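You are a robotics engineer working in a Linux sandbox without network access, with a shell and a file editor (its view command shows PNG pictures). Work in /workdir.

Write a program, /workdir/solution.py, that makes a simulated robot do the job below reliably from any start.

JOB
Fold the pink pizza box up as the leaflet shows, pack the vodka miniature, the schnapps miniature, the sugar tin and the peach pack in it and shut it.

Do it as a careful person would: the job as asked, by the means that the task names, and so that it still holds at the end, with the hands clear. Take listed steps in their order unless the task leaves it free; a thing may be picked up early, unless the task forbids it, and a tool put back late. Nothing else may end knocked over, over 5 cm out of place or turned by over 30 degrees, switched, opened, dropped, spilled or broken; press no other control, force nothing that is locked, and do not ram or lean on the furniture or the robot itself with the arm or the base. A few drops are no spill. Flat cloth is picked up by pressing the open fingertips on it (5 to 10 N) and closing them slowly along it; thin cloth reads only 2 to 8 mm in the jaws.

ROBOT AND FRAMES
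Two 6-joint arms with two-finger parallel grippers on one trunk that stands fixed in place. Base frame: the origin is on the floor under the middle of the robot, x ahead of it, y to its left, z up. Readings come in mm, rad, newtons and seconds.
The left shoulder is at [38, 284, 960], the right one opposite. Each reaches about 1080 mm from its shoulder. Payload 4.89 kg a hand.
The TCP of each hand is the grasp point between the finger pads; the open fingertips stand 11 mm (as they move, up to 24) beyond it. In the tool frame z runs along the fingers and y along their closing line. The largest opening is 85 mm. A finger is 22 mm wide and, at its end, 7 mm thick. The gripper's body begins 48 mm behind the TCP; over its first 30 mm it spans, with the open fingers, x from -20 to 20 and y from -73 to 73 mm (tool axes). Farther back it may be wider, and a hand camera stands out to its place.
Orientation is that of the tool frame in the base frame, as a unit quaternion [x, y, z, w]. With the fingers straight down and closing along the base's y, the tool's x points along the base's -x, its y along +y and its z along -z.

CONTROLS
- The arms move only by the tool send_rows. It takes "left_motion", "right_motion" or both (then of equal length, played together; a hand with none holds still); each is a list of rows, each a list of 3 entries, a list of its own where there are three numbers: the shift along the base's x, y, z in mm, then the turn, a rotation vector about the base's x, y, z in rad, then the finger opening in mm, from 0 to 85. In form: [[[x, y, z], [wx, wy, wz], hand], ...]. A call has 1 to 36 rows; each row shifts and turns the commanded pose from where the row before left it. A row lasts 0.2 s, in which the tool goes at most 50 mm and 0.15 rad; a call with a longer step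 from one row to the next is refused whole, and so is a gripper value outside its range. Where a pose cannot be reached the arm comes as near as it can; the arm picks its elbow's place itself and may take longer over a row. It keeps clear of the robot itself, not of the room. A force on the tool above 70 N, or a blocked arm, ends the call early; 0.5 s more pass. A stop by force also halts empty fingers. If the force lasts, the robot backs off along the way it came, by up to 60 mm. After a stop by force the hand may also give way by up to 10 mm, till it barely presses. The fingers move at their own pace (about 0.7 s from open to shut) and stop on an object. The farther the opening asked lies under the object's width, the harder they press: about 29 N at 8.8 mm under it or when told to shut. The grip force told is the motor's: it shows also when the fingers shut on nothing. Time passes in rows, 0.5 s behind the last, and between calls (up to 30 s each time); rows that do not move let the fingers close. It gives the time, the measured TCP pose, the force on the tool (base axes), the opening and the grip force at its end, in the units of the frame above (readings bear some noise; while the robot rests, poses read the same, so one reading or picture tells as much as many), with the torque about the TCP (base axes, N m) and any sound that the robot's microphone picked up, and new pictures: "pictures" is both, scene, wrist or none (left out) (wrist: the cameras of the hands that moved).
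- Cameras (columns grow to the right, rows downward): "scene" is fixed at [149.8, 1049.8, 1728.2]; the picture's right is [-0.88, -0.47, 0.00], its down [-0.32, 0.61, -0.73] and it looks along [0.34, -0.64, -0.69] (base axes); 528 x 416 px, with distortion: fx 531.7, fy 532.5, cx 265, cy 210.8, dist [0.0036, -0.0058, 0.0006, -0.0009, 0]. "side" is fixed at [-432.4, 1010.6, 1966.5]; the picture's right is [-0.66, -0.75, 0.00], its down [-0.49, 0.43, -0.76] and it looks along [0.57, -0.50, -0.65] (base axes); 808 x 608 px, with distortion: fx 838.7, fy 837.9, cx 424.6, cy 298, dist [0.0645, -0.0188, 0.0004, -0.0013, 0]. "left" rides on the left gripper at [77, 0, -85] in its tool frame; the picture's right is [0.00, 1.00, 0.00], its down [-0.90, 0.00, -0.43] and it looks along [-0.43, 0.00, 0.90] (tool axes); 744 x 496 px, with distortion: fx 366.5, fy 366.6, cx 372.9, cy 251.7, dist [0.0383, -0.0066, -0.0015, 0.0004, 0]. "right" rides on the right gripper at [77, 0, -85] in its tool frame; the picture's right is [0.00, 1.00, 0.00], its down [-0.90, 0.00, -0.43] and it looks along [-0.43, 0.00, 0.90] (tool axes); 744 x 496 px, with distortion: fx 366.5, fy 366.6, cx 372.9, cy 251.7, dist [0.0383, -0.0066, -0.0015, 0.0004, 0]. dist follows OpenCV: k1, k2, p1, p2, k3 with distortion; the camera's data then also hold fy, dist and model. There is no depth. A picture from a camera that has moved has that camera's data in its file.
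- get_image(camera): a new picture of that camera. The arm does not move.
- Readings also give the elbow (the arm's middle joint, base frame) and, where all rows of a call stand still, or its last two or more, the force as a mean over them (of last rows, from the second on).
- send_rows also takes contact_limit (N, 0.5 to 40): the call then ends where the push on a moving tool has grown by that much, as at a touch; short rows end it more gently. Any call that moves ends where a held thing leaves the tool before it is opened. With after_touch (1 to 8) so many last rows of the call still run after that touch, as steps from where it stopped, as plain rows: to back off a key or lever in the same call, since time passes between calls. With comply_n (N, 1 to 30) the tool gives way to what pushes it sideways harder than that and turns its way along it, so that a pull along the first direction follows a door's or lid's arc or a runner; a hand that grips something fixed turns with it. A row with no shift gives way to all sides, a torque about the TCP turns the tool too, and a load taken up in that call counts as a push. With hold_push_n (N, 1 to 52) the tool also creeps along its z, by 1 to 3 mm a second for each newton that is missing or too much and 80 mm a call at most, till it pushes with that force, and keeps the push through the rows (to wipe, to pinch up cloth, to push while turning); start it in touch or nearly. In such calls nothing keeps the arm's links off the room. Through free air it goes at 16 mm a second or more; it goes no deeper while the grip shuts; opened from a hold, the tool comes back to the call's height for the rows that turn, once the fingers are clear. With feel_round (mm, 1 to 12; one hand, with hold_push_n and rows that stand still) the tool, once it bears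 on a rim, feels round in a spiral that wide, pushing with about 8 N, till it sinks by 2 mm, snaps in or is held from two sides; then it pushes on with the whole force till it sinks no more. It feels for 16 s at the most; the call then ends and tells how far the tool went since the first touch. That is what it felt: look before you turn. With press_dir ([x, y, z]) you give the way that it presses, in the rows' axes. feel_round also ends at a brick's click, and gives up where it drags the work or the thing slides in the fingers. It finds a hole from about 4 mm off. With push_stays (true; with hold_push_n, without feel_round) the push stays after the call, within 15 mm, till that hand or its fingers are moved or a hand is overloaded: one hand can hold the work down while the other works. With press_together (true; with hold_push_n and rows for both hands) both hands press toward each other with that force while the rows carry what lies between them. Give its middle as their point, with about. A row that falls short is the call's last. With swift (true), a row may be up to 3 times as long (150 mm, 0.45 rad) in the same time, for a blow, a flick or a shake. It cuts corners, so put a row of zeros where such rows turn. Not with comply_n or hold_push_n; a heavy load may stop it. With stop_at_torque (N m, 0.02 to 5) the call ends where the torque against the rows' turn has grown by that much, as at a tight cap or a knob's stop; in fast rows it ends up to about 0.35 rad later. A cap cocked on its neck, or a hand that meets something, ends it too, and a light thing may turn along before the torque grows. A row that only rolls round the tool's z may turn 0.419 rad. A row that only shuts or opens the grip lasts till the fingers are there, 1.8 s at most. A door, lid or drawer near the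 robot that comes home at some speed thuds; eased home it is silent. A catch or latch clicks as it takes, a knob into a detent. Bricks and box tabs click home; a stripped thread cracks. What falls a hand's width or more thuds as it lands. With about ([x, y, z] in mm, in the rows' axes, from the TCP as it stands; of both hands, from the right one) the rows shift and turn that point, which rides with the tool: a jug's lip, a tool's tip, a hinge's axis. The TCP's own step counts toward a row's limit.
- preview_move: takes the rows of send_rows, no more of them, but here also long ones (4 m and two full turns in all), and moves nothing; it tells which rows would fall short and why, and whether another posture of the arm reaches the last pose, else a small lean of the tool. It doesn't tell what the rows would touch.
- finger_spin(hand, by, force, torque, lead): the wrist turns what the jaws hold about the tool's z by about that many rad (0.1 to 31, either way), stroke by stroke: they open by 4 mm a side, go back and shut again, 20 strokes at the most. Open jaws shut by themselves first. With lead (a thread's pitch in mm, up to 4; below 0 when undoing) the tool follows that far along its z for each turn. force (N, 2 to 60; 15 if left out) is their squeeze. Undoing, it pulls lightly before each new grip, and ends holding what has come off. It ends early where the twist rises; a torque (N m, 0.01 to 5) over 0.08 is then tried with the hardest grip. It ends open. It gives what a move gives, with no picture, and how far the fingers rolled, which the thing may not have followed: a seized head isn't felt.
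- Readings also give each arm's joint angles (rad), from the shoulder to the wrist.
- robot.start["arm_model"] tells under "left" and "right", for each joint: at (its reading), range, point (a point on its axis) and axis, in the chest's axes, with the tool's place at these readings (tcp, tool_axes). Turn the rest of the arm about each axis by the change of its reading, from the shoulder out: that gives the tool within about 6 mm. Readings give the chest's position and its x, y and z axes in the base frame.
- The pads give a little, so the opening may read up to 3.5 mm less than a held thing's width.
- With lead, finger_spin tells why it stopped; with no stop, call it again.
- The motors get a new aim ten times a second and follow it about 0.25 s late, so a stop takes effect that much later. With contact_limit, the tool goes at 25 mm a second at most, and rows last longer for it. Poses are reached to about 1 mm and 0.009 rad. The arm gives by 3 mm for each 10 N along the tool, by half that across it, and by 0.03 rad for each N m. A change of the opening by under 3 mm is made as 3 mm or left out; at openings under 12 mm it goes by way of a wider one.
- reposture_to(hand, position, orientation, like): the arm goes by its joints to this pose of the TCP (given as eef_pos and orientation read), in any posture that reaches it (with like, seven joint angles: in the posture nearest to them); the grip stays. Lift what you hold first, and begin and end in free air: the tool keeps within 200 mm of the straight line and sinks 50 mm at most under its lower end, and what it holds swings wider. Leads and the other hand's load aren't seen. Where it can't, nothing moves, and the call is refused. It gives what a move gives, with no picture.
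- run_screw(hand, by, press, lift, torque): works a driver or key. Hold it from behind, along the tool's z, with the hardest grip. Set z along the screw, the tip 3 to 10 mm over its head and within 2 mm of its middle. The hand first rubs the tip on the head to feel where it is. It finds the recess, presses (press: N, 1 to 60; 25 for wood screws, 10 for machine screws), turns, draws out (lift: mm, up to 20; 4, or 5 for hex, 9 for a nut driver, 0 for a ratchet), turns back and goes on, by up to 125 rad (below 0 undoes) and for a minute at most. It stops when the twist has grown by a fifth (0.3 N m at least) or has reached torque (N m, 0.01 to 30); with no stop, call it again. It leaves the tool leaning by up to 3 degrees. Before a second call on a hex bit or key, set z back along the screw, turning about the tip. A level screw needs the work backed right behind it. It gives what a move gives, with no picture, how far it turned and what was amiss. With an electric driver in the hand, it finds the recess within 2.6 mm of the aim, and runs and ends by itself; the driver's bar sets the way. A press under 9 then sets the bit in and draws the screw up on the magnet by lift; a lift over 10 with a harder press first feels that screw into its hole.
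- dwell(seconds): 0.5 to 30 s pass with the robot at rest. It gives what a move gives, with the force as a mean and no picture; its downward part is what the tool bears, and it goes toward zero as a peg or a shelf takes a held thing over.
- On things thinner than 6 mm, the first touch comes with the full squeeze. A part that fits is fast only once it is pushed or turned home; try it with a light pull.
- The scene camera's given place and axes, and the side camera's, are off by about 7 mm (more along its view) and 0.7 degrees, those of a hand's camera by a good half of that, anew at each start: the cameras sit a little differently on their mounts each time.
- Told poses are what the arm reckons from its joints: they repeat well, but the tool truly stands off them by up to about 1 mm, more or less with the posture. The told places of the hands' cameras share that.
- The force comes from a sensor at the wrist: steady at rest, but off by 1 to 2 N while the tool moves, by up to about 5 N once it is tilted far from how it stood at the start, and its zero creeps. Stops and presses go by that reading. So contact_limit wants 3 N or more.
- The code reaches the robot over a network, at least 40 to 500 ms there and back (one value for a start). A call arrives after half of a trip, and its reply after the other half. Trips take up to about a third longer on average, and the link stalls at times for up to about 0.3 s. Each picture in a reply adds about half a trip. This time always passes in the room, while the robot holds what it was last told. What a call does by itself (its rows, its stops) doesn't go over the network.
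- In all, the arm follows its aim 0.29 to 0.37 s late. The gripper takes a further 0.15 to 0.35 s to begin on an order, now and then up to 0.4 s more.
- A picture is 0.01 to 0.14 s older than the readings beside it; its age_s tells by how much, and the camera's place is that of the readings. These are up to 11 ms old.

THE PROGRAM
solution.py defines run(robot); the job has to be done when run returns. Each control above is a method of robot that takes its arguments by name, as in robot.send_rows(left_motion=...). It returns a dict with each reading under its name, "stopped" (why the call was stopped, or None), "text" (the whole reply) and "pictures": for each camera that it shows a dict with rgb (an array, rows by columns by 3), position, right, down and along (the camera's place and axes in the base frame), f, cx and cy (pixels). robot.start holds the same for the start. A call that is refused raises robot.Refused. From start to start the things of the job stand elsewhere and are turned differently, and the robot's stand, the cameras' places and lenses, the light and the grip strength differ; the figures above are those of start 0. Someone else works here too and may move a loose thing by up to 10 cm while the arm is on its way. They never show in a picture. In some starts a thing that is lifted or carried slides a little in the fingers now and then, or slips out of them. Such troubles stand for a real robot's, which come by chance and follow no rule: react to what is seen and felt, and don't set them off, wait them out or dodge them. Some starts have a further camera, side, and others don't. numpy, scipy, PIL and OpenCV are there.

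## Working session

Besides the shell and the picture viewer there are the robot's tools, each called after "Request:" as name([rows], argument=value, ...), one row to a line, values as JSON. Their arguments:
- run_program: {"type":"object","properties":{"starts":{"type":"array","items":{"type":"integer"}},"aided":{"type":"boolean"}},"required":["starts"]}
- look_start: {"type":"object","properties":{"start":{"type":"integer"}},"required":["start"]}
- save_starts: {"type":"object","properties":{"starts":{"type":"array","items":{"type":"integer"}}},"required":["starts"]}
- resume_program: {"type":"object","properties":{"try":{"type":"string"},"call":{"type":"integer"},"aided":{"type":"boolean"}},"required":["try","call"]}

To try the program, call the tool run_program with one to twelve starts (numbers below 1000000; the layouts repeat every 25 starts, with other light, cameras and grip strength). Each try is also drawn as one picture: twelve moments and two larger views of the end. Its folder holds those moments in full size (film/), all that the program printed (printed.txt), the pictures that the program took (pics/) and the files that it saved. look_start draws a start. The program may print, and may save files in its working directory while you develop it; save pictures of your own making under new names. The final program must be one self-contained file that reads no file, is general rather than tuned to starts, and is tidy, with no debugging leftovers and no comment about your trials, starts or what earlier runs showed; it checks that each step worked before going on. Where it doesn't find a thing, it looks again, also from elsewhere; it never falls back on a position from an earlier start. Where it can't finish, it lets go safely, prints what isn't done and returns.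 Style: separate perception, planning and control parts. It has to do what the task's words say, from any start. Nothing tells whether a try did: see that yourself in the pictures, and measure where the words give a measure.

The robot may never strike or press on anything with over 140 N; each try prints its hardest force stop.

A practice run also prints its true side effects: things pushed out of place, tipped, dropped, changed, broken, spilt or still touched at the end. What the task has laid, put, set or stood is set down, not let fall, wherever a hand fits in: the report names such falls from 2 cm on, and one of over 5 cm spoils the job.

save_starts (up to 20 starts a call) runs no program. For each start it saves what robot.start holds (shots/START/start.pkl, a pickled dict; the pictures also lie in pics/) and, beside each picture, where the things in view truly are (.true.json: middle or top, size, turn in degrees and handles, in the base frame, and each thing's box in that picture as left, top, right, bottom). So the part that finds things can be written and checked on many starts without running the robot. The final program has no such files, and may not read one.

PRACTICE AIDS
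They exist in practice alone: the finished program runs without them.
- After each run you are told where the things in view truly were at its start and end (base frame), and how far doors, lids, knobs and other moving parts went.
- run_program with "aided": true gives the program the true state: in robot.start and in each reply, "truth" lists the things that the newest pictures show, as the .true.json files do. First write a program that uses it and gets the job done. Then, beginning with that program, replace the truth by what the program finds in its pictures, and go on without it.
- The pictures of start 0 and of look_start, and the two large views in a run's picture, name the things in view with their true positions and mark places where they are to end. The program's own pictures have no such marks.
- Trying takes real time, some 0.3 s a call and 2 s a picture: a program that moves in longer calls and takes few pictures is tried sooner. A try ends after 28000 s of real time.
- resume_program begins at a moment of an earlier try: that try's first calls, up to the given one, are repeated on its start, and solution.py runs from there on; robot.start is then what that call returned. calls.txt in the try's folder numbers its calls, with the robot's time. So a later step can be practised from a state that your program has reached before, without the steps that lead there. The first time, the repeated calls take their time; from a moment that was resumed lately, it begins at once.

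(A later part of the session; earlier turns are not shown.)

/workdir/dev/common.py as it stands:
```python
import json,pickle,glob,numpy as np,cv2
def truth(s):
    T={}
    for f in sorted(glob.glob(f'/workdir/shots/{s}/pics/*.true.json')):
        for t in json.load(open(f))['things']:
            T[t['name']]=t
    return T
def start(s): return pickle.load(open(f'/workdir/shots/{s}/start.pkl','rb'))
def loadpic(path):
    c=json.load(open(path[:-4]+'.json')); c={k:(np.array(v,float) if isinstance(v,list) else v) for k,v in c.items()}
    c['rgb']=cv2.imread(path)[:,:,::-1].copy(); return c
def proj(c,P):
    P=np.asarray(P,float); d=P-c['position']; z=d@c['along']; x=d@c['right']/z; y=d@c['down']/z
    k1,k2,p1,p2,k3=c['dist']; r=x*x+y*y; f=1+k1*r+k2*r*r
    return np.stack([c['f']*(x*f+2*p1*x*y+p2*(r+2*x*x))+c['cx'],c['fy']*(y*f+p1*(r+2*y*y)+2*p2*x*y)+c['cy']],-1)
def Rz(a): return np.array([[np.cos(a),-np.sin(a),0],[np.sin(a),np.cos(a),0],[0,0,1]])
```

```bash
cd /workdir && cat src/e_job.py && cat dev/wrap.py dev/build.py dev/dv.py
```

```text
class Bench:
    """The robot at the table: it keeps track of the box and moves in the box frame."""

    def __init__(self, robot):
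        self.arms = Arms(robot)
        self.box = Box(vec(700, 100, USUAL_TABLE), 0)
        self.mounts = {}

    def placed(self, hand, aims):
        return [reachable(hand, aim.placed(self.box)) for aim in aims]

    def move(self, hand, aims, **options):
        return self.arms.move(hand, self.placed(hand, aims), **options)

    def travel(self, hand, aims, **options):
        self.arms.travel(hand, self.placed(hand, aims), **options)

    def press(self, hand, aims, direction, force, **options):
        self.arms.press(hand, self.placed(hand, aims), turned(UP * self.box.yaw) @ direction, force, **options)

    def force(self, hand):
        return self.arms.force(hand) @ turned(UP * self.box.yaw)

    def touch_down(self, hand, aim, margin):
        """Lower the hand onto what should lie at the aim.  Tells how much higher that is."""
        self.travel(hand, [aim.shifted(UP * margin)])
        if not self.move(hand, [aim.shifted(-UP * margin)], step=2, contact_limit=3):
            raise Failure('the fingers found no surface under them')
        target, = self.placed(hand, [aim])
        return self.arms.present(hand, target.finger).point[2] - target.point[2]

    def view(self, camera):
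        return View(camera, self.arms.picture(camera), self.mounts.get(camera, np.zeros(6)))

    def view_from(self, hand, aim):
        self.travel(hand, [aim])
        return self.view(hand)

    def rise(self, hand, height=CLEAR):
        present = self.arms.present(hand)
        self.arms.travel(hand, [reachable(hand, present.at_height(max(present.point[2], self.box.origin[2] + height)))])

    def park(self, hand):
        self.rise(hand)
        self.arms.travel(hand, [parking(hand, self.box.origin[2])])

    def survey(self):
        """Find the flat blank, feel the table's height, and learn how the cameras sit on their mounts."""
        for _ in range(3):
            views = [self.view(camera) for camera in ('scene', *HANDS)]
            self.box, _ = calibrate(search_box(self.box, views, 400, range(-180, 180, 3)), views, 30)
            self.box.yaw = (self.box.yaw + 180) % 360 - 180
            views = []
            for hand, other in (HANDS[::-1], HANDS):
                self.park(other)
                views += [self.view_from(hand, aim) for aim in SURVEY[hand]]
            floor = Aim(UP * CARD, 180)
            self.travel('left', [floor.at_height(CLEAR)])
            self.box.origin[2] += self.touch_down('left', floor, 25)
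            self.park('left')
            views.append(self.view('scene'))
            self.box, self.mounts = calibrate(self.box, views, 0.3)
            if min(agreement(self.box, [view]) for view in views) > 0.3:
                return
        raise Failure('the blank was not found')

    def look(self, hand, loose=None):
        """Bring the box's place up to date from where the hand is."""
        view = self.view(hand)
        self.box = fit_box(self.box, [view], loose)
        return view

    def hold(self, hand, aim, force):
        """Press the box onto the table with shut fingers, without dragging it, and leave the hand there."""
        self.travel(hand, [aim.at_height(CLEAR)])
        self.look(hand)
        self.travel(hand, [aim.at_height(CLEAR), touching(aim, -UP).shifted(UP * 2)])
        free = self.arms.force(hand)
        self.arms.press(hand, [], -UP, force, rest=7, push_stays=True)
        drag = (self.arms.force(hand) - free) * vec(1, 1)
        self.arms.press(hand, [self.arms.present(hand).shifted(drag / 3.5)], -UP, force, rest=3, push_stays=True)


# ======================================================================================
# The job
# ======================================================================================

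def holder(bench, hand, point, away, lean):
    """Shut fingers on the card that lean about away, so as to leave room for the other hand."""
    shoulder = azimuth_of(bench.box.local(SHOULDERS[hand]) - point)
    toward = away + np.clip((shoulder - away + 180) % 360 - 180, -25, 25)
    return Aim(point + UP * CARD, toward, pitch=lean)


def catch_edge(bench, hand, crease, first):
    """Drag a panel's free edge up from the table by friction: once to bend it, again to get under it."""
    beside = crease.aim(0, -5)
    bench.travel(hand, [beside.at_height(CLEAR)])
    bench.look(hand)
    bench.travel(hand, [beside.at_height(CLEAR)])
    crease = replace(crease, point=crease.point + UP * (bench.touch_down(hand, beside, 5) - 0.5))
    inward = -heading(crease.outward)
    low = crease.aim(0, 1).shifted(-UP)
    bench.move(hand, [crease.aim(0, -4).shifted(-2 * UP), low.shifted(-UP)], step=2)
    bench.press(hand, [low] * 5 + crease.arc(8, (first / 8, first), 1), inward, 18)
    bench.move(hand, [crease.aim(first / 2, -7), crease.aim(0, -6).shifted(-UP), low], step=6)
    bench.press(hand, [crease.aim(0, 1)] * 3 + crease.arc(6, (5, 30), 1), inward, 18)
    return crease


def fold_panel(bench, hand, panel, crease, top, seconds):
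    for _ in range(4):
        felt = catch_edge(bench, hand, crease, 34)
        bench.move(hand, felt.arc(3, (35, 45), 4), step=8, rest=2)
        if bench.force(hand) @ heading(crease.outward) > 2:
            break
        bench.rise(hand)
    else:
        raise Failure(f'the {panel} did not come up')
    crease = felt
    bench.move(hand, crease.arc(8, (50, 85), (4, 11), (78, 24)), step=15, rest=2)
    bench.move(hand, crease.arc(6, (95, top), 11, 24), step=8, rest=2)
    if seconds:
        bench.arms.wait(seconds)
    bench.travel(hand, crease.arc(5, (120, 65), 11, 24) + [crease.aim(65, 11, 24).at_height(CLEAR)], step=20)
    bench.box = bench.box.folded({panel: 90 if seconds else 70})
    if 'side' in panel:
        bench.box = bench.box.folded({panel.replace('side', f'{end} ear'): -28 for end in ('front', 'back')})
    bench.travel(hand, [Aim(crease.point - 55 * heading(crease.outward) + UP * CLEAR, crease.spin, 24)])
    bench.look(hand, {panel: 10})


def fold_side(bench, hand, side):
    sign, outward = (1, 0) if side == 'right' else (-1, 180)
    bench.hold(side, holder(bench, side, vec(70 if side == 'left' else -50, 0), outward + 180, 22), 40)
    fold_panel(bench, hand, f'{side} side', Crease(vec(sign * 101.5, 0), outward, 49, outward + 90), 160, 7.5)


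def fold_ear(bench, hand, side, end, spin):
    signs = (1 if side == 'right' else -1, 1 if end == 'back' else -1)
    sweep = ear_sweep(*signs, spin, np.linspace(-45, 145, 16))
    back = ear_sweep(*signs, spin, np.linspace(125, 60, 4))
    bench.travel(hand, [sweep[0].at_height(CLEAR)])
    bench.look(hand)
    bench.travel(hand, sweep[:1])
    bench.move(hand, sweep, step=12, rest=1)
    bench.arms.wait(7)
    bench.travel(hand, back + [back[-1].at_height(CLEAR)], step=30)
    bench.box = bench.box.folded({f'{side} {end} ear': 83})
    if end == 'front':
        outward = vec(signs[0], 0)
        upright = touching(Aim(vec(signs[0] * 101, -70, 40), spin, pitch=5), -outward)
        beside = upright.shifted(19 * outward)
        bench.travel(hand, [beside.at_height(70), beside])
        bench.travel(hand, [upright, beside], step=6)
        bench.travel(hand, [beside.at_height(CLEAR)])
    bench.travel(hand, [Aim(vec(signs[0] * 60, signs[1] * 90, 130), spin)])
    bench.look(hand, {f'{side} side': 5})


def fold_sides_and_front_ears(bench):
    fold_side(bench, 'right', 'left')
    bench.travel('right', [Aim(vec(-150, 0, 130), 200)])
    bench.rise('left')
    fold_side(bench, 'left', 'right')
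    fold_ear(bench, 'left', 'right', 'front', 90)
    bench.rise('right')
    bench.travel('right', [Aim(vec(-160, -130, 130), 180)])


def fold_front(bench):
    bench.hold('left', Aim(vec(0, 45, CARD), 90, pitch=25), 35)
    fold_ear(bench, 'right', 'left', 'front', 180)
    hand = 'right'
    wall = Crease(vec(0, -91.5), 270, 103.5, 180)
    for _ in range(4):
        catch_edge(bench, hand, Crease(vec(0, -141), 270, 54, 180), 50)
        bench.move(hand, wall.arc(3, (22, 32), 14), step=8, rest=3)
        if bench.force(hand)[1] < -2:
            break
        bench.rise(hand)
    else:
        raise Failure('the front wall did not come up')
    bench.move(hand, wall.arc(5, (38, 62), (15, 23)), step=12)
    bench.move(hand, wall.arc(8, (64, 83), (22, 21), (80, 20)), step=12, rest=3)
    top = Crease(vec(0, -85.5, 47.5), 270, 54, 180)
    bench.move(hand, [wall.aim(93, 18, 20)] + top.arc(10, (95, 175), 16, 20), step=8, rest=10)
    bench.travel(hand, top.arc(4, (150, 95), 16, 20) + wall.arc(5, (90, 55), 20, 20), step=20)
    bench.rise(hand, 130)
    bench.box = bench.box.folded({'front wall': 49, 'wall top': 58, 'inner wall': 8})
    bench.look(hand)


def lock_front(bench):
    hand = 'right'

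    def inner(y, z, opening):
        return Aim(vec(0, y, z), 180, opening, 90)

    def rolling(angle, radius):
        cos, sin, _ = heading(angle)
        y = -85 + radius * cos + 1.5 * sin
        return inner(y, 49 - radius * sin + 1.5 * cos, y + 93)

    bench.travel(hand, [inner(-152, 130, 48), inner(-152, 74, 48)])
    bench.move(hand, [inner(y, z, 48) for y, z in ((-130, 76), (-92, 78), (-72, 73), (-56, 65), (-48, 52))], step=6)
    bench.move(hand, [rolling(angle, 37) for angle in (10, 20, 30, 38, 46)]
               + [inner(-62, 18, 31), inner(-66, 14, 27), inner(-70, 13, 23), inner(-74, 13, 19), inner(-77, 14, 15)], step=2, rest=2)
    clicks = bench.arms.clicks
    for _ in range(4):
        bench.move(hand, [Aim(vec(0, -84.5, 14), 180)], rest=4)
        bench.move(hand, [Aim(vec(0, -86, 15.5), 180)], rest=4)
        bench.move(hand, [Aim(vec(0, -87.5, 15.5), 180)], rest=6)
        bench.move(hand, [Aim(vec(0, -87.5, 10), 180)], rest=2)
        bench.arms.grip(hand, 30)
        if bench.arms.clicks > clicks:
            break
    else:
        raise Failure('the tabs did not click')
    bench.rise('left')
    shift = vec(0, -np.clip(560 - bench.box.local(SHOULDERS['left'])[1], 0, 95))
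    if shift[1] < -10:
        wall = Aim(vec(0, -88, 28), 180)
        bench.travel(hand, [replace(wall, opening=30)], step=8)
        bench.arms.grip(hand, 0)
        bench.move(hand, [wall.shifted(shift)], step=10)
        bench.arms.grip(hand, 30)
        bench.box = replace(bench.box, origin=bench.box.place(shift))
    bench.rise(hand)
    bench.box = bench.box.folded({'front wall': 89.5, 'wall top': 81, 'inner wall': 98.5, 'left front ear': 90, 'right front ear': 90, 'left side': 90, 'right side': 90})
    bench.look(hand)


def fold_back_ears(bench):
    bench.travel('left', [Aim(vec(110, 140, 130), 90)])
    bench.hold('right', holder(bench, 'right', vec(0, -45), 270, 22), 30)
    fold_ear(bench, 'left', 'right', 'back', 90)
    fold_ear(bench, 'left', 'left', 'back', 135)
    bench.travel('left', [Aim(vec(120, 240, 130), 90)])
    bench.rise('right')


def fold_wings(bench):
    bench.hold('right', holder(bench, 'right', vec(-55, 225), 180, 28), 40)
    fold_panel(bench, 'left', 'right wing', Crease(vec(97, 225), 0, 41, 90), 165, 7.5)
    bench.rise('right')
    bench.travel('right', [Aim(vec(-170, 200, 130), 200)])
    bench.hold('left', holder(bench, 'left', vec(50, 225), 0, 25), 40)
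    fold_panel(bench, 'right', 'left wing', Crease(vec(-97, 225), 180, 41, 90), 165, 7.5)
    bench.travel('right', [Aim(vec(-80, 120, 130), 180)])
    bench.rise('left')


def fold_flap(bench):
    bench.travel('left', [Aim(vec(0, 370, 130), 180)])
    bench.hold('right', holder(bench, 'right', vec(0, 175), 270, 22), 40)
    fold_panel(bench, 'left', 'flap', Crease(vec(0, 313.6), 90, 40.4, 180), 135, 0)
    bench.travel('left', [Aim(vec(0, 322, 130), 180)])
    bench.rise('right')


def raise_lid(bench):
    hand = 'left'
    bench.hold('right', Aim(vec(0, -32, CARD), 270, pitch=32), 25)

    def carrying(swing, opening=0):
        return Aim(lid_point(swing, 177 + 0.03 * swing, 16.5), 180, opening).leaning(10 - 0.75 * swing, 90)

    def pushing(swing):
        point = lid_point(swing, np.interp(swing, [20, 70], [168, 145]), np.interp(swing, [20, 60], [-25, -1.5]))
        return Aim(point, 180, WIDE, 90).leaning(np.interp(swing, [40, 100, 150], [30, 10, 0]), 90)

    astride = carrying(0, 56).shifted(vec(0, 2, 4))
    bench.travel(hand, [astride.at_height(CLEAR)])
    bench.look(hand)
    bench.travel(hand, [astride.shifted(vec(0, 3, 80)), astride])
    bench.arms.grip(hand, 0)
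    bench.move(hand, [carrying(swing) for swing in (*np.linspace(5, 66, 12), *np.linspace(55, 27, 5))])
    bench.arms.grip(hand, 50)
    bench.travel(hand, [carrying(25, 50).shifted(vec(0, -15, 55)), Aim(vec(0, 340, 160), 180, WIDE, 90).leaning(20, 90),
                        pushing(0).at(vec(0, 330, 100)), pushing(0).at(vec(0, 300, 50))])
    bench.move(hand, [pushing(swing) for swing in (*range(25, 121, 5), *range(110, 39, -10))])
    bench.box = bench.box.folded({'back wall': 38, 'lid': 10, 'left back ear': 86, 'right back ear': 86})
    bench.rise('right')
    bench.look('right')


def shut_lid(bench):
    hand = 'left'
    bench.hold('right', Aim(vec(-90, -96, 51), 270).leaning(32, 235), 15)

    def closing(swing, opening=WIDE):
        point = lid_point(swing, np.interp(swing, [50, 100, 140], [150, 140, 122]), -1.5, 45)
        return Aim(point, 180, opening, 90).leaning(np.interp(swing, [40, 100, 150], [30, 10, -12]), 90)

    bench.move(hand, [closing(swing) for swing in range(40, 121, 5)], step=20)
    bench.move(hand, [closing(swing) for swing in range(125, 161, 5)], step=8)
    bench.move(hand, [closing(161, opening) for opening in np.linspace(82, 50, 9)], rest=2)
    bench.move(hand, [closing(swing, 50) for swing in (164, 167, 170)], step=4)
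    bench.move(hand, [closing(170, opening) for opening in np.linspace(54, 85, 6)], rest=2)
    bench.move(hand, [closing(swing) for swing in (174, 178, 180.5)], step=4, rest=5)
    bench.travel(hand, [closing(170)], step=8)
    bench.box = bench.box.folded({'back wall': 88, 'lid': 92, 'flap': 88, 'left wing': 92, 'right wing': 92})
    bench.park('right')
    bench.travel(hand, [Aim(vec(0, 0, 160), 180, WIDE)])
    bench.look(hand)
    bench.park(hand)


STEPS = [Bench.survey, fold_sides_and_front_ears, fold_front, lock_front, fold_back_ears, fold_wings, fold_flap, raise_lid, shut_lid]


def run(robot):
    bench = Bench(robot)
    for step in STEPS:
        step(bench)


# ---- development wrapper: logs calls, truth and views --------------------------------
import sys as _sys, pickle as _pickle, traceback as _tb, copy as _copy, time as _time
np.set_printoptions(precision=1, suppress=True, linewidth=220)
_SHORT={'left side':'LS','right side':'RS','left front ear':'LFE','right front ear':'RFE','left back ear':'LBE','right back ear':'RBE','front wall':'FW','wall top':'WT','inner wall':'IW','back wall':'BW','lid':'LID','left lid wing':'LW','right lid wing':'RW','lid flap':'FL'}
class _Proxy:
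    def __init__(s, robot):
        s.r=robot; s.start=robot.start; s.Refused=robot.Refused; s.n=globals().get('_N0',0); s.T={}; s.shown={}; s.log=open('log.txt','w'); s.views=[]; s.bench=None; s.states={}
        s.truth(robot.start)
    def truth(s,o):
        s.fresh=[]
        for x in o.get('truth') or []: s.T[x['name']]=x; s.fresh.append(x['name'])
    def true_box(s):
        b=s.T.get('pink pizza box')
        if not b: return None
        c=np.array(b['centre'][:2]+[740.]); yaw=b['yaw']
        P={'front wall':(0,-91.5),'back wall':(0,91.5),'left side':(-101.5,0),'right side':(101.5,0)}
        pr=[(0j,complex(*b['centre'][:2]))]+[(complex(*v),complex(*s.T['pink pizza box '+k]['pivot'][:2])) for k,v in P.items() if 'pink pizza box '+k in s.fresh]
        if len(pr)>2:
            a,cc=np.array(pr).T; r=((cc-cc.mean())*np.conj(a-a.mean())).sum(); r/=abs(r); t=cc.mean()-r*a.mean(); c=np.array([t.real,t.imag,740.]); yaw=np.degrees(np.angle(r))
        return Box(c,yaw,{k.replace('lid ','') :s.T['pink pizza box '+k]['now'] for k in _SHORT if 'pink pizza box '+k in s.T})
    def state(s):
        out=[]
        for k,v in _SHORT.items():
            x=s.T.get('pink pizza box '+k)
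            if x and abs(x['now']-s.shown.get(k,0))>0.7: s.shown[k]=x['now']; out.append(f"{v}={x['now']:.0f}")
        b=s.true_box()
        if b: out.insert(0,f"err{s.bench.box.local(b.origin)}{b.yaw-s.bench.box.yaw:+.1f}"+(f" tilt{s.T['pink pizza box']['tilt']}" if s.T['pink pizza box']['tilt'] else ''))
        return ' '.join(out)
    def note(s,*a): print('   #',*a,file=s.log,flush=True)
    def __getattr__(s,name):
        def call(**kw):
            f=_sys._getframe(1); names=[]
            while f:
                if isinstance(f.f_locals.get('self'),Bench): s.bench=f.f_locals['self']
                if f.f_code.co_name in ('run','_run'): break
                if f.f_code.co_name not in ('move','travel','<listcomp>','picture','view','call'): names.append(f"{f.f_code.co_name}:{f.f_lineno-f.f_code.co_firstlineno}")
                f=f.f_back
            b=s.bench.box
            s.states[s.n]=dict(origin=b.origin.tolist(),yaw=float(b.yaw),angles={k:float(v) for k,v in b.angles.items()},mounts={k:v.tolist() for k,v in s.bench.mounts.items()},commanded={h:(p.tcp.tolist(),p.angles.tolist(),float(p.opening)) for h,p in s.bench.arms.commanded.items()},step=names[-1] if names else '')
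            o=getattr(s.r,name)(**kw); s.n+=1; s.truth(o); line=f"{s.n} {o.get('time_s',0):.0f}s {'<'.join(names[:2])} "
            if name=='get_image':
                p=o['pictures'][kw['camera']]; t=s.true_box()
                s.views.append(dict(n=s.n,camera=kw['camera'],tag=names,true=t and (t.origin,t.yaw,t.angles),T=_copy.deepcopy(s.T),fresh=s.fresh,**s.states[s.n-1])); line+='PIC '+kw['camera']
            else:
                for h in HANDS:
                    if h+'_motion' in kw or name=='dwell':
                        R=Rotation.from_quat(o[h+'_orientation']).as_matrix(); w=o[h+'_grip_width']
                        tip=np.array(o[h+'_eef_pos'])+R@Aim(UP,0,w).tip(); a=tool_angles(R)
                        line+=f"{h[0].upper()}{b.local(tip)} p{a[2]:.0f} g{w:.1f} F{np.array(o[h+'_force'])@turned(UP*b.yaw)}"
                extra=[l[:110] for l in o['text'].split('\n') if not l.startswith(('time_s','left_','right_','chest','left joints allow','right joints allow','stops so far')) and 'as much as' not in l]
                if extra: line+=f' {extra}'
            print(re.sub(r'\[ +','[',re.sub(' +',' ',line+' '+s.state())),file=s.log,flush=True)
            return o
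        return call
_run=run
def run(robot):
    global _P
    _P=_Proxy(robot); t0=_time.process_time()
    try:
        if '_RESUME' in globals():
            bench=Bench(_P); r=_RESUME; bench.box=Box(np.array(r['origin']),r['yaw'],r['angles']); bench.mounts={k:np.array(v) for k,v in r['mounts'].items()}
            bench.arms.commanded={h:Pose(np.array(p[0]),np.array(p[1]),p[2]) for h,p in r['commanded'].items()}; _P.bench=bench
            _main(bench)
        elif '_main' in globals():
            _P.bench=Bench(_P); _main(_P.bench)
        else: _run(_P)
    except Exception as e:
        _tb.print_exc(file=_P.log); print('EXC',repr(e)[:300])
    _P.log.flush()
    _pickle.dump(dict(views=_P.views,states=_P.states),open('log.pkl','wb'))
    print('calls',_P.n,'cpu %.0f'%(_time.process_time()-t0))
import sys,glob,pickle
# build.py [final] | [main.py [run call]]
src=''.join(open(f).read() for f in sorted(glob.glob('/workdir/src/*.py')))
a=sys.argv[1:]
if a!=['final']:
    src+=open('/workdir/dev/wrap.py').read()
    if a: src+=open(a[0]).read()
    if len(a)>1:
        run=sorted(glob.glob('/workdir/runs/'+a[1]+'*'))[-1]; st=pickle.load(open(run+'/log.pkl','rb'))['states'][int(a[2])]
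        src+=f'\n_N0={a[2]}\n_RESUME={st!r}\n'; print(run,st['step'])
open('/workdir/solution.py','w').write(src)
compile(src,'solution.py','exec')
import sys,glob,pickle,json
sys.path.insert(0,'/workdir/dev')
from common import *
for f in sorted(glob.glob('/workdir/src/*.py')): exec(compile(open(f).read(),f,'exec'))
np.set_printoptions(precision=1,suppress=True,linewidth=200)
def rundir(r): return sorted(glob.glob('/workdir/runs/'+r+'*'))[-1]
def logged(r):
    d=rundir(r); L=pickle.load(open(d+'/log.pkl','rb'))['views']
    fs=sorted((f for f in glob.glob(d+'/pics/*.png') if '/000_' not in f),key=lambda f:int(f.split('/')[-1].split('_')[0]))[-len(L):]
    for v,f in zip(L,fs): v['file']=f; assert v['camera'] in f.split('/')[-1]
    return L
def mkview(v,mount=None):
    return View(v['camera'],loadpic(v['file']),np.array(v['mounts'].get(v['camera'],np.zeros(6))) if mount is None else mount)
def draw(view,box,span=3):
    im=np.clip(view.rgb[:,:,::-1],0,255).astype('u1').copy()
    for p in expected_outline(box,view).pixels: cv2.circle(im,tuple(int(round(x)) for x in p),1,(0,255,255),-1)
    for p in seen_outline(box,view,span).pixels: cv2.circle(im,tuple(int(round(x)) for x in p),1,(255,0,0),-1)
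    return im
def sheet(ims,cols,W,labels=None):
    Hh=W*2//3; out=[]
    for i,im in enumerate(ims):
        k=min(W/im.shape[1],Hh/im.shape[0]); im=cv2.resize(im,None,fx=k,fy=k,interpolation=cv2.INTER_AREA)[:Hh,:W]
        c=np.zeros((Hh,W,3),'u1'); c[:im.shape[0],:im.shape[1]]=im
        if labels: cv2.putText(c,str(labels[i]),(4,14),0,0.45,(0,255,0))
        out.append(c)
    while len(out)%cols: out.append(np.zeros((Hh,W,3),'u1'))
    cv2.imwrite('/workdir/dev/m.png',np.vstack([np.hstack(out[i:i+cols]) for i in range(0,len(out),cols)]))
```

```bash
cd /workdir && sed -n 30,60p runs/034_start18/log.txt | cut -c1-220; echo ------; sed -n 30,62p runs/034_start16/log.txt | cut -c1-200; echo -----; sed -n 30,56p runs/034_start6/log.txt | cut -c1-200
```

```text
30 52s touch_down:3<survey:12 L[-0.2 -0.5 1.4] p-0 g0.0 F[0.5 -0.8 1.2] err[4.1 -4.3 -1.4]+0.2
31 54s rise:2<park:1 L[-0.8 -0.3 110.3] p-0 g0.0 F[0.3 -0.1 -0.4] err[4.1 -4.3 0.2]+0.2
32 58s park:2<survey:13 L[-240.5 516.1 199.8] p0 g85.2 F[0.3 -0.9 0.3] err[4.7 -4. 0.2]+0.2
33 0s survey:14 PIC scene err[4.7 -4. 0.2]+0.2
34 64s hold:2<fold_side:2 L[70.1 0.3 109.8] p22 g0.0 F[-0. 0.9 0.6] err[0.7 -0.4 0.1]-0.2
35 0s look:2<hold:3 PIC left err[0.7 -0.4 0.1]-0.2
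36 66s hold:4<fold_side:2 L[69.4 0.4 9.4] p22 g0.0 F[-0.1 1. 0.1] err[0.9 1. 0.1]-0.3
37 68s press:2<hold:6 L[69.6 0.5 6.5] p22 g0.0 F[-11.3 5.3 39.9] err[1.1 0.9 0.1]-0.4
38 69s press:2<hold:8 L[69.6 0.5 6.4] p22 g0.0 F[-4.4 0.9 39.7] err[1.3 0.8 0.1]-0.4
39 73s catch_edge:3<fold_panel:2 R[-112.7 -0.3 112.3] p-0 g85.2 F[-0.2 -0.2 -0.4] err[1.4 0.8 0.1]-0.4
40 0s look:2<catch_edge:4 PIC right err[1.5 1. 0.1]-0.4
41 75s catch_edge:5<fold_panel:2 R[-113.7 0. 113.6] p0 g85.2 F[-0.4 -0.7 -0.3] err[1. -1.2 0.1]-0.2
42 76s touch_down:2<catch_edge:6 R[-112.9 0. 7.4] p-0 g85.2 F[0.4 -0.5 -0.1] err[1. -1.2 0.1]-0.2
43 78s touch_down:3<catch_edge:6 R[-112.3 0.3 2.9] p-0 g85.2 F[0.6 -0.4 0.7] err[1.2 -1.3 0.1]-0.1
44 80s catch_edge:9<fold_panel:2 R[-109. -0. 2.7] p0 g85.2 F[-2.7 1. 5.6] err[1.2 -1.3 0.1]-0.1
45 83s press:2<press:1 R[-96.3 0.7 29. ] p0 g85.5 F[-11. -0.5 0.4] err[3.3 -1.2 0.1]-0.1 LS=32
46 85s catch_edge:11<fold_panel:2 R[-107.5 0.3 3. ] p0 g85.2 F[-2.2 -0. 4.4] err[3.3 -1.2 0.1]-0.1 LS=11
47 88s press:2<press:1 R[-93.1 -0. 25.8] p0 g85.5 F[-6.5 -2. 0. ] err[3.4 -1. 0.1]-0.1 LS=40
48 89s fold_panel:3<fold_side:3 R[-93.7 0.3 32.4] p0 g85.2 F[-2.8 1. -3.3] err[3.4 -1. 0.1]-0.1
49 91s fold_panel:10<fold_side:3 R[-91.5 0.1 31.1] p0 g63.6 F[0. -0.2 0.5] ['stopped in row 3 (left hand): the force on the tool passed its limit at 70 N (the readings are from after the '] err[4.1 -1.2 0.1]-0.2 LS=17 RS
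Traceback (most recent call last):
  File "solution.py", line 1001, in run
    else: _run(_P)
          ~~~~^^^^
  File "solution.py", line 933, in run
    step(bench)
    ~~~~^^^^^^^
  File "solution.py", line 779, in fold_sides_and_front_ears
    fold_side(bench, 'right', 'left')
    ~~~~~~~~~^^^^^^^^^^^^^^^^^^^^^^^^
  File "solution.py", line 753, in fold_side
------
30 63s touch_down:3<survey:12 L[0.3 -0.7 2.8] p-0 g0.0 F[-0.2 -0.9 0.9] err[-3.3 4.6 -0.2]+0.1
31 65s rise:2<park:1 L[-0.1 -0.1 109.8] p-0 g0.0 F[0.3 -0.6 -0.1] err[-3.3 4.6 -0. ]+0.1
32 69s park:2<survey:13 L[68.1 512.5 200. ] p-0 g85.2 F[-0. -0.6 0.1] err[-3.5 4.6 -0. ]+0.1
33 0s survey:14 PIC scene err[-3.5 4.6 -0. ]+0.1
34 75s hold:2<fold_side:2 L[70.2 0. 110.5] p22 g0.0 F[0.8 1.3 -0.7] err[1. -0.3 0. ]+0.2
35 0s look:2<hold:3 PIC left err[1. -0.3 0. ]+0.2
36 78s hold:4<fold_side:2 L[69.2 0.6 9. ] p22 g0.0 F[0.5 1.1 -0.1] err[0.3 -0.9 0. ]+0.0
37 80s press:2<hold:6 L[69.6 0.2 6.5] p22 g0.0 F[-8.9 8.4 38.6] err[0.4 -0.7 0. ]+0.0
38 82s press:2<hold:8 L[69.6 0.3 6.5] p22 g0.0 F[-2.7 1. 38.8] err[0.6 -0.6 0. ]-0.1
39 87s catch_edge:3<fold_panel:2 R[-113.1 -0.1 113.2] p-0 g85.2 F[-0. -0.1 -0.2] err[0.6 -0.6 0. ]-0.1
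40 0s look:2<catch_edge:4 PIC right err[0.6 -0.6 0. ]-0.1
41 89s catch_edge:5<fold_panel:2 R[-112.8 -0.2 112.2] p0 g85.2 F[0.7 -0.3 -0.5] err[1.1 0.1 0. ]+0.2
42 91s touch_down:2<catch_edge:6 R[-113. -0.4 8. ] p0 g85.2 F[0.5 -0.4 0. ] err[1.1 0.1 0. ]+0.2
43 93s touch_down:3<catch_edge:6 R[-113. -0.6 2.7] p0 g85.2 F[0.1 -0.1 1.3] err[1.1 0.1 0. ]+0.2
44 95s catch_edge:9<fold_panel:2 R[-108.1 1.2 2.5] p-0 g85.6 F[-3.2 -0.3 6.4] err[1.1 0.1 0. ]+0.2
45 99s press:2<press:1 R[-97.8 0.8 28. ] p-0 g85.6 F[-9.8 -0.1 0.4] err[2.1 -0.4 0. ]+0.2 LS=31
46 102s catch_edge:11<fold_panel:2 R[-107.1 0.5 2.5] p-0 g85.2 F[-1.8 -1.3 4. ] err[2.1 -0.4 0. ]+0.2 LS=10
47 105s press:2<press:1 R[-94.8 0.6 24.9] p0 g85.2 F[-6.3 0.2 -1.2] err[2.4 -0.1 0. ]+0.1 LS=39
48 107s fold_panel:3<fold_side:3 R[-93.3 0.7 32.8] p-0 g85.2 F[-3.9 0.1 -2.2] err[2.5 0. 0. ]+0.2 LS=43
49 110s fold_panel:10<fold_side:3 R[-93.8 0.8 39.7] p-0 g24.0 F[0.3 -0.4 0.3] err[2.5 0. 0. ]+0.2 LS=18
50 114s fold_panel:11<fold_side:3 R[-53.9 0.9 16.8] p-0 g24.0 F[0.1 -0.6 0.4] err[2.5 0. 0. ]+0.2
51 122s wait:1<fold_panel:13 L[71.6 1.3 6.5] p22 g0.0 F[1.8 2.7 40.1]R[-53.9 0.9 16.9] p-0 g24.0 F[-0.1 -0.3 0.3] err[2.5 0. 0. ]+0.2
52 126s fold_panel:14<fold_side:3 R[-106.8 0.3 110.4] p-0 g24.0 F[0.1 -0.5 -0.5] err[2.5 0. 0. ]+0.2
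53 127s fold_panel:18<fold_side:3 R[-46. 0.7 110.2] p-0 g24.0 F[0.1 -0.5 0.1] err[2.5 0. 0. ]+0.2
54 0s look:2<fold_panel:19 PIC right err[2.5 0. 0. ]+0.2
55 132s fold_sides_and_front_ears:2 R[-150.9 -0.3 130. ] p0 g0.0 F[0.6 -0. 0.2] err[1.3 -1. 0. ]+0.3
56 134s rise:2<fold_sides_and_front_ears:3 L[65.7 2.6 110.4] p22 g0.0 F[1.2 1. -0.7] err[1.3 -1. 0. ]+0.3
57 137s hold:2<fold_side:2 R[-49.1 -0.1 109.2] p22 g0.0 F[0.8 -0.6 -0.3] err[1.3 -1. 0. ]+0.3
58 0s look:2<hold:3 PIC right err[1.3 -1. 0. ]+0.3
59 140s hold:4<fold_side:2 R[-50.5 0.5 9.1] p22 g0.0 F[0.5 -0.5 -0.3] err[0.7 -0.2 0. ]+0.1
60 142s press:2<hold:6 R[-50.4 0.5 6. ] p22 g0.0 F[-11. 0.7 39.8] err[1.2 -0.3 0. ]-0.1
61 144s press:2<hold:8 R[-50.4 0.6 6.1] p23 g0.0 F[0.6 0.6 39.5] err[1.2 -0.3 0. ]-0.1
62 148s catch_edge:3<fold_panel:2 L[113.6 0.1 112.5] p-0 g85.2 F[0.2 -0.5 -0.2] err[1.2 -0.3 0. ]-0.1
-----
30 58s touch_down:3<survey:12 L[0.5 -0.4 9.6] p0 g0.0 F[0.3 -1. 1.2] err[-0.5 -2.1 6.7]+0.0
31 60s rise:2<park:1 L[0.6 0.1 110.2] p0 g0.0 F[-0.2 -0.1 0.2] err[-0.5 -2.1 0.2]+0.0
32 64s park:2<survey:13 L[151.2 357.9 199.7] p0 g85.3 F[0.4 -0.8 0.2] err[-0.4 -2. 0.2]+0.1
33 0s survey:14 PIC scene err[-0.4 -2. 0.2]+0.1
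34 69s hold:2<fold_side:2 L[70.2 -0.3 109.4] p22 g0.0 F[1.2 0.8 -0.1] err[0.2 -1.7 0.3]-0.1
35 0s look:2<hold:3 PIC left err[0.2 -1.7 0.3]-0.1
36 72s hold:4<fold_side:2 L[70.5 0.6 9.4] p22 g0.0 F[1.3 -0. -0.2] err[0.4 -2.4 0.3]-0.3
37 74s press:2<hold:6 L[70.9 0.3 6.5] p22 g0.0 F[-6.9 5.6 39.5] err[0.5 -2.5 0.3]-0.4
38 76s press:2<hold:8 L[70.9 0.2 6.5] p22 g0.0 F[-1. 2.4 40.3] err[0.5 -2.5 0.3]-0.4
39 81s catch_edge:3<fold_panel:2 R[-113.8 -0.8 112.9] p0 g85.3 F[-0.5 0.1 0.8] err[0.5 -2.5 0.3]-0.4
40 0s look:2<catch_edge:4 PIC right err[0.5 -2.5 0.3]-0.4
41 83s catch_edge:5<fold_panel:2 R[-112.3 0.6 111.9] p0 g85.3 F[-0.1 0.1 0.6] err[0.3 -1.1 0.3]-0.2
42 85s touch_down:2<catch_edge:6 R[-113.4 -0.2 8.5] p0 g85.3 F[0.4 -0. 0.7] err[0.5 -1.3 0.3]-0.2
43 87s touch_down:3<catch_edge:6 R[-112.7 0.1 3.1] p0 g85.3 F[0.3 -0. 0.7] err[0.5 -1.3 0.3]-0.2
44 89s catch_edge:9<fold_panel:2 R[-108.1 -0.5 3.2] p-0 g85.7 F[-3.5 0. 5.3] err[0.5 -1.3 0.3]-0.2
45 93s press:2<press:1 R[-98.3 -0.3 28.3] p0 g85.7 F[-10.6 0. 0.8] err[1.6 -1.1 0.3]-0.1 LS=31
46 96s catch_edge:11<fold_panel:2 R[-107.4 -1. 3.4] p-0 g85.3 F[-2.5 0.4 3.5] err[1.6 -1.1 0.3]-0.1 LS=10
47 98s press:2<press:1 R[-96. -0.8 24.5] p-0 g85.3 F[-6.6 -0.2 -1.3] err[2.1 -1.1 0.3]-0.3 LS=37
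48 100s fold_panel:3<fold_side:3 R[-92.6 -0.6 33. ] p0 g85.3 F[-5.1 0.3 -1.6] err[2.1 -1.1 0.3]-0.3 LS=44
49 104s fold_panel:10<fold_side:3 R[-95. -0.8 39.6] p-0 g24.5 F[-3.1 -0.1 -0.3] err[2.1 -1.1 0.3]-0.3 LS=82
50 108s fold_panel:11<fold_side:3 R[-55.1 -0.9 24. ] p-0 g25.2 F[-7.2 0.4 15.2] err[2.1 -1.1 0.3]-0.3 LS=146 LFE=-26 LBE=-26
51 116s wait:1<fold_panel:13 L[72.1 1.7 6.5] p22 g0.0 F[3.3 1. 38.4]R[-54.1 -1. 21.4] p-0 g24.5 F[-2.9 0.5 11. ] err[2.1 -1.1 0.3]-0.3 LS=150 LFE=-44 LBE=-44
52 119s fold_panel:14<fold_side:3 R[-106.7 -0.5 110. ] p-0 g24.1 F[-0.2 -0. -0.3] err[2.1 -1.1 0.3]-0.3 LS=89 LFE=-21 LBE=-21
53 121s fold_panel:18<fold_side:3 R[-46.9 -0.5 110.4] p0 g24.1 F[-0.4 -0. 0. ] err[2.1 -1.1 0.3]-0.3
54 0s look:2<fold_panel:19 PIC right err[2.1 -1.1 0.3]-0.3
55 125s fold_sides_and_front_ears:2 R[-149.3 0. 130.3] p0 g0.0 F[0.2 -0.1 0.3] err[0.8 -1.1 0.3]-0.1
56 127s rise:2<fold_sides_and_front_ears:3 L[66.3 4. 114.1] p22 g0.0 F[1. 0.2 -0.7] err[0.6 -0.8 0.3]+0.1
```

```bash
cd /workdir && grep -n "catch_edge.*fold_front\|fold_front:" runs/034_start20/log.txt | cut -d: -f2- | cut -c1-200 | head -30; echo -----; grep "catch_edge.*fold_front\|fold_front:" runs/034_start6/log.txt | cut -c1-200 | head -30;  echo ----; sed -n 222,262p runs/034_start6/log.txt | cut -c1-220
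```

```text
91 211s hold:2<fold_front:1 L[0.3 44.2 109.1] p25 g0.0 F[0.9 0.5 0.2] err[-1.1 -1. -0. ]+0.0
93 215s hold:4<fold_front:1 L[-0.3 45.8 10.5] p25 g0.0 F[0.6 0.6 0.4] err[-0.3 1.8 -0. ]+0.1
96 221s fold_ear:4<fold_front:2 R[-145. -105.3 109.8] p4 g0.0 F[0.1 1.1 -0.2] err[-0. 1.3 -0. ]-0.1
98 223s fold_ear:6<fold_front:2 R[-144.6 -106.5 23. ] p5 g0.0 F[-0.1 1.6 -0.7] err[1.6 -1.4 -0. ]-0.2
99 227s fold_ear:7<fold_front:2 R[-62.9 -64.6 28.9] p5 g0.0 F[0.8 0.1 -0.9] err[1.6 -1.4 -0. ]-0.2 LS=86 LFE=142
101 238s fold_ear:9<fold_front:2 R[-76.3 -125. 110.6] p5 g0.0 F[0.4 1.4 -1. ] err[1.6 -1.4 -0. ]-0.2 LS=83 LFE=83
102 240s fold_ear:15<fold_front:2 R[-130.4 -70.2 39.7] p5 g0.0 F[-0.1 1.1 0. ] err[1.6 -1.4 -0. ]-0.2
103 243s fold_ear:16<fold_front:2 R[-131.1 -69.5 39.8] p5 g0.0 F[-0.4 0.8 -0.3] err[1.6 -1.4 -0. ]-0.2 LS=87
104 244s fold_ear:17<fold_front:2 R[-131.4 -70.5 110.4] p5 g0.0 F[-0.4 0.9 -1.1] err[1.6 -1.4 -0. ]-0.2
105 246s fold_ear:18<fold_front:2 R[-59.7 -89.3 129.4] p0 g0.0 F[-0.4 0.9 -0.3] err[1.6 -1.4 -0. ]-0.2
107 248s catch_edge:3<fold_front:6 R[-0.3 -157.8 115.7] p13 g85.3 F[0.1 1.6 -0.8] err[1.1 -1.1 -0. ]-0.3
109 250s catch_edge:5<fold_front:6 R[0.5 -157.5 115.5] p13 g85.3 F[1. 1.8 -0.9] err[-0.1 -1. -0. ]-0.2
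112 256s catch_edge:9<fold_front:6 R[1. -152.9 5.6] p11 g85.3 F[-0.3 -0.5 3.2] err[0.1 -0.9 -0. ]-0.3
114 262s catch_edge:11<fold_front:6 R[1.2 -151.3 5.7] p11 g85.3 F[-0.8 -0.1 1.9] err[-0.4 1.2 -0. ]-0.4 FW=0 WT=13 IW=0
116 267s fold_front:7 R[0.5 -125. 52. ] p9 g85.3 F[0.6 -1. -1.8] err[-0.2 1.4 -0. ]-0.5 FW=16 WT=32 IW=10
117 269s rise:2<fold_front:10 R[0.5 -124.4 110. ] p11 g85.3 F[-0.2 1.2 -1.4] err[-0.1 1. -0. ]-0.4 FW=2 WT=14 IW=-0
118 270s catch_edge:3<fold_front:6 R[-0.2 -157.9 115.6] p13 g85.3 F[0.3 1.8 -1.1] err[-0.1 1. -0. ]-0.4
120 272s catch_edge:5<fold_front:6 R[0.5 -157. 115.1] p14 g85.3 F[0.3 2. -1.3] err[0.3 -0.7 -0. ]-0.1
123 278s catch_edge:9<fold_front:6 R[-0.2 -152.4 5.1] p10 g85.3 F[0.7 -1.3 2.9] err[0.4 -1.1 -0. ]-0.1
125 285s catch_edge:11<fold_front:6 R[-0.6 -150.2 5.2] p10 g85.3 F[0.6 -0.7 2.1] err[0.4 -1.1 -0. ]-0.1 FW=5 WT=18 IW=1
127 290s fold_front:7 R[-0.6 -125.7 51.8] p9 g85.3 F[-0.3 -0.4 -1.3] err[0.4 -1.1 -0. ]-0.1 FW=19 WT=33 IW=7
128 291s rise:2<fold_front:10 R[-1. -125.2 109.9] p11 g85.3 F[0.4 1.4 -1.4] err[0.4 -1.1 -0. ]-0.1 FW=3 WT=18 IW=0
129 293s catch_edge:3<fold_front:6 R[-0.3 -158. 115.1] p13 g85.3 F[0. 1.9 -0.5] err[0.4 -1.1 -0. ]-0.1
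131 295s catch_edge:5<fold_front:6 R[-0.3 -157.5 115.2] p13 g85.3 F[0.2 1.8 -0.5] err[0. -1.5 -0. ]-0.3
134 300s catch_edge:9<fold_front:6 R[0.2 -152.6 5.3] p10 g85.3 F[-0.5 -2. 2.4] err[0. -1.8 -0. ]-0.4
136 307s catch_edge:11<fold_front:6 R[-0.2 -151.4 5.4] p10 g85.3 F[0. -0.8 2.9] err[0. -1.8 -0. ]-0.4 FW=6 WT=20 IW=1
138 312s fold_front:7 R[-0.8 -125.2 52. ] p9 g85.3 F[-0.6 -0.5 -1.8] err[0. -1.8 -0. ]-0.4 FW=19 WT=34 IW=6
139 314s rise:2<fold_front:10 R[-0.5 -124.8 110.3] p11 g85.3 F[0.3 1.3 -1.4] err[0. -1.8 -0. ]-0.4 FW=4 WT=19 IW=0
140 316s catch_edge:3<fold_front:6 R[-0. -158.1 114.9] p13 g85.3 F[0.5 2.1 -1.1] err[0. -1.8 -0. ]-0.4
142 317s catch_edge:5<fold_front:6 R[-0.1 -157.7 115.7] p14 g85.3 F[0.3 1.8 -1.4] err[-0.3 -1.9 -0. ]-0.2
-----
91 216s hold:2<fold_front:1 L[0.2 44.4 110. ] p25 g0.0 F[1.1 0.7 -0.6] err[0.1 -1.8 0.3]-0.2
93 219s hold:4<fold_front:1 L[0.2 45.5 8.9] p25 g0.0 F[0.6 0.9 -0.5] err[0.9 -1.5 0.3]-0.0
96 225s fold_ear:4<fold_front:2 R[-145.1 -105. 109.8] p5 g0.0 F[0.2 0.3 -0.1] err[0.9 -1.5 0.3]-0.0
98 228s fold_ear:6<fold_front:2 R[-144.6 -105.5 22.8] p4 g0.0 F[0.2 0.2 0.1] err[2. -1.7 0.3]-0.2
99 232s fold_ear:7<fold_front:2 R[-62.5 -65.6 29.5] p5 g0.0 F[0.4 -0.8 0. ] err[2. -1.7 0.3]-0.2 LS=86 LFE=141
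101 243s fold_ear:9<fold_front:2 R[-76.3 -125.9 110.5] p5 g0.0 F[0.3 0.1 -0.5] err[2.2 -1.6 0.3]-0.3 LS=83 LFE=83
102 245s fold_ear:15<fold_front:2 R[-131.3 -70.3 39.5] p5 g0.0 F[-0.2 0.2 0.6] err[2.2 -1.6 0.3]-0.3
103 248s fold_ear:16<fold_front:2 R[-130.6 -69.8 39.9] p5 g0.0 F[0.2 0.1 -0.1] err[2.2 -1.6 0.3]-0.3 LS=89
104 250s fold_ear:17<fold_front:2 R[-131.3 -70.1 109.9] p5 g0.0 F[0.3 -0. -0.3] err[2.2 -1.6 0.3]-0.3
105 251s fold_ear:18<fold_front:2 R[-59.7 -89.8 130.2] p0 g0.0 F[-0.8 -0.5 -0.1] err[2.2 -1.6 0.3]-0.3
107 254s catch_edge:3<fold_front:6 R[-0.4 -157.8 112.9] p0 g85.3 F[-0.7 -0.3 0. ] err[1.7 -1.4 0.3]-0.3
109 256s catch_edge:5<fold_front:6 R[0.4 -157.3 112.7] p0 g85.3 F[-0.9 -0.2 0.3] err[1. -1. 0.3]-0.3
112 262s catch_edge:9<fold_front:6 R[1.1 -152.8 2.9] p-0 g85.3 F[-0.8 -4.3 4.4] err[1. -1. 0.3]-0.3
114 268s catch_edge:11<fold_front:6 R[0.6 -151.2 3.2] p0 g85.3 F[-1.2 -4.4 2.6] err[0.8 -0.1 0.3]-0.3 FW=-0 WT=8 IW=0
116 274s fold_front:7 R[0.8 -127.3 51.8] p0 g85.7 F[0.8 -5.8 1.8] err[0.8 -0.1 0.3]-0.3 FW=12 WT=32 IW=14
117 276s fold_front:13 R[0.8 -88.6 74.6] p0 g85.3 F[1.7 -3.9 1.4] err[0.8 -0.1 0.3]-0.3 FW=30 WT=54
118 279s fold_front:14 R[0.3 -92. 83.6] p-0 g20.1 F[-1.8 -2.4 0.1] err[0.8 -0.1 0.3]-0.3 LS=87 RS=86 LFE=85 RFE=84 FW=51 WT=58 IW=8
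119 284s fold_front:16 R[0.4 -36.2 55.7] p-0 g20.1 F[0.1 -0.1 3.8] err[0.8 -0.1 0.3]-0.3 RS=87 LFE=89 RFE=89 FW=82 WT=84 IW=12
120 287s fold_front:17 R[0.3 -129.8 69.3] p-0 g20.1 F[-0.3 0.1 0.2] err[0.6 -0.3 0.3]-0.4 LFE=84 RFE=84 FW=43 WT=45 IW=2
121 289s rise:2<fold_front:18 R[0.3 -129.2 130.1] p-0 g20.1 F[-0.3 -0.2 0. ] err[0.5 -0.4 0.3]-0.3
122 0s look:2<fold_front:20 PIC right err[0.5 -0.4 0.3]-0.3
----
222 536s fold_wings:7 R[-80.1 120.1 130.3] p0 g0.0 F[-0. 0.6 0. ] err[-0.2 -0.8 0.3]-0.2
223 539s rise:2<fold_wings:8 L[47.2 227.5 116. ] p25 g0.0 F[1.6 0.3 -1.1] err[-0.1 -0.7 0.3]-0.3
224 545s fold_flap:1 L[-0.5 369.8 129.7] p-0 g0.0 F[1.3 -1.1 -0.2] err[-0.1 -0.7 0.3]-0.3
225 549s hold:2<fold_flap:2 R[-0.2 175.5 109. ] p22 g0.0 F[-0.9 -0.5 0.4] err[-0. -0.7 0.3]-0.3
226 0s look:2<hold:3 PIC right err[-0. -0.7 0.3]-0.3
227 552s hold:4<fold_flap:2 R[0.2 175.2 9.7] p22 g0.0 F[-0.5 -0.4 0.7] err[-0.1 -0.9 0.3]-0.4
228 554s press:2<hold:6 R[0.3 175.3 6.4] p22 g0.0 F[-13.8 1.4 40.3] err[-0.1 -0.9 0.3]-0.4
229 556s press:2<hold:8 R[0.3 175.4 6.4] p22 g0.0 F[-1. 1. 39.1] err[-0.1 -0.9 0.3]-0.4
230 558s catch_edge:3<fold_panel:2 L[-1. 316.2 113.1] p0 g84.7 F[0.8 -0.5 0.6] err[-0.1 -0.9 0.3]-0.4
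231 0s look:2<catch_edge:4 PIC left err[-0.1 -0.9 0.3]-0.4
232 560s catch_edge:5<fold_panel:2 L[0.7 317.2 112.8] p0 g84.7 F[0.6 -0.4 0.9] err[0.3 -2.1 0.3]-0.4
233 562s touch_down:2<catch_edge:6 L[1.2 316.3 6.7] p-0 g84.7 F[1.1 -0.6 0.3] err[0.3 -2.1 0.3]-0.4
234 564s touch_down:3<catch_edge:6 L[-0.3 316.2 3.5] p-0 g84.7 F[0.5 -0.1 0.7] err[0.3 -2.1 0.3]-0.4
235 566s catch_edge:9<fold_panel:2 L[1. 311.6 2.6] p0 g85.3 F[-0.1 2.6 5.2] err[0.3 -2.1 0.3]-0.4
236 570s press:2<press:1 L[0.5 301.2 25.6] p0 g85.7 F[1.1 9. 1.2] err[0.8 -3.4 0.3]-0.1 FL=34
237 572s catch_edge:11<fold_panel:2 L[0.3 311. 3.1] p-0 g85.3 F[1.7 1.5 3.2] err[0.8 -3.4 0.3]-0.1 FL=12
238 575s press:2<press:1 L[0.5 298.5 22.2] p-0 g85.3 F[1.3 5.5 -1.5] err[0.8 -3.4 0.3]-0.1 FL=42
239 577s fold_panel:3<fold_flap:3 L[0.1 299. 28.2] p-0 g85.3 F[1. 2.5 -2.1] err[0.8 -3.4 0.3]-0.1
240 580s fold_panel:10<fold_flap:3 L[0.6 305.6 31.6] p-0 g24.5 F[0.9 -0.3 0.1] err[0.8 -3.4 0.3]-0.1 FL=18
241 583s fold_panel:11<fold_flap:3 L[0.5 281.7 23.9] p-0 g24.5 F[0.7 -0.4 0.4] err[0.8 -3.4 0.3]-0.1
242 586s fold_panel:14<fold_flap:3 L[0.5 315.8 110. ] p-0 g24.5 F[1.2 -0.6 -0.1] err[0.8 -3.4 0.3]-0.1
243 588s fold_panel:18<fold_flap:3 L[-0.4 258. 110.6] p0 g24.5 F[1.2 0.2 0.4] err[0.8 -3.4 0.3]-0.1
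244 0s look:2<fold_panel:19 PIC left err[0.8 -3.4 0.3]-0.1
245 590s fold_flap:4 L[0.1 321.8 130.3] p0 g0.0 F[0.3 -0.8 0.2] err[2. -6. 0.3]+0.6
246 592s rise:2<fold_flap:5 R[-4.4 171.5 107.7] p22 g0.0 F[-0.5 -0.2 0.2] err[1.5 -6.1 0.3]+0.6
247 595s hold:2<raise_lid:2 R[-0.1 -31.6 110.1] p32 g0.0 F[-1.2 -0.9 0.3] err[1.5 -6.1 0.3]+0.7
248 0s look:2<hold:3 PIC right err[1.5 -6.1 0.3]+0.7
249 598s hold:4<raise_lid:2 R[-0.4 -32.4 10.5] p32 g0.0 F[-1.1 -1. 0.8] err[-1.2 -1.9 0.3]-0.4
250 600s press:2<hold:6 R[0. -32.5 8.3] p32 g0.0 F[-8.5 2.2 24.7] err[-1.2 -1.9 0.3]-0.4
251 602s press:2<hold:8 R[-0. -32.4 8.3] p32 g0.0 F[-3.7 -0.2 24.9] err[-1. -2.1 0.3]-0.6
252 603s raise_lid:12 L[0.1 319.9 110.4] p-0 g56.4 F[1. -0.2 0.7] err[-1. -2.1 0.3]-0.6
253 0s look:2<raise_lid:13 PIC left err[-1. -2.1 0.3]-0.6
254 606s raise_lid:14 L[0. 319.7 21.3] p-0 g56.4 F[0.5 -0.8 0.5] err[0.1 -3.8 0.3]-0.5
255 608s grip:3<raise_lid:15 L[-0.3 318.5 17.4] p-0 g0.0 F[0.9 -0.6 0.3] err[0.2 -14.1 0.3]-0.4
256 613s raise_lid:16 L[0.4 289.8 109.5] p-0 g0.0 F[0.9 -0.5 1. ] err[0.5 -14. 0.3]-0.5
257 615s grip:3<raise_lid:17 L[0.6 289.2 112.4] p0 g50.3 F[1.3 -0.7 1.1] err[0.5 -14. 0.3]-0.5
258 618s raise_lid:18 L[0.3 283.2 105.4] p0 g85.3 F[1.4 0.3 0.2] ["left hand out of reach, approached as far as the arm can: row 10 (row 10: the arm would meet the robot's body;"] err[0.5 -14. 0.3]-0.5
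Traceback (most recent call last):
  File "solution.py", line 1001, in run
    else: _run(_P)
          ~~~~^^^^
```

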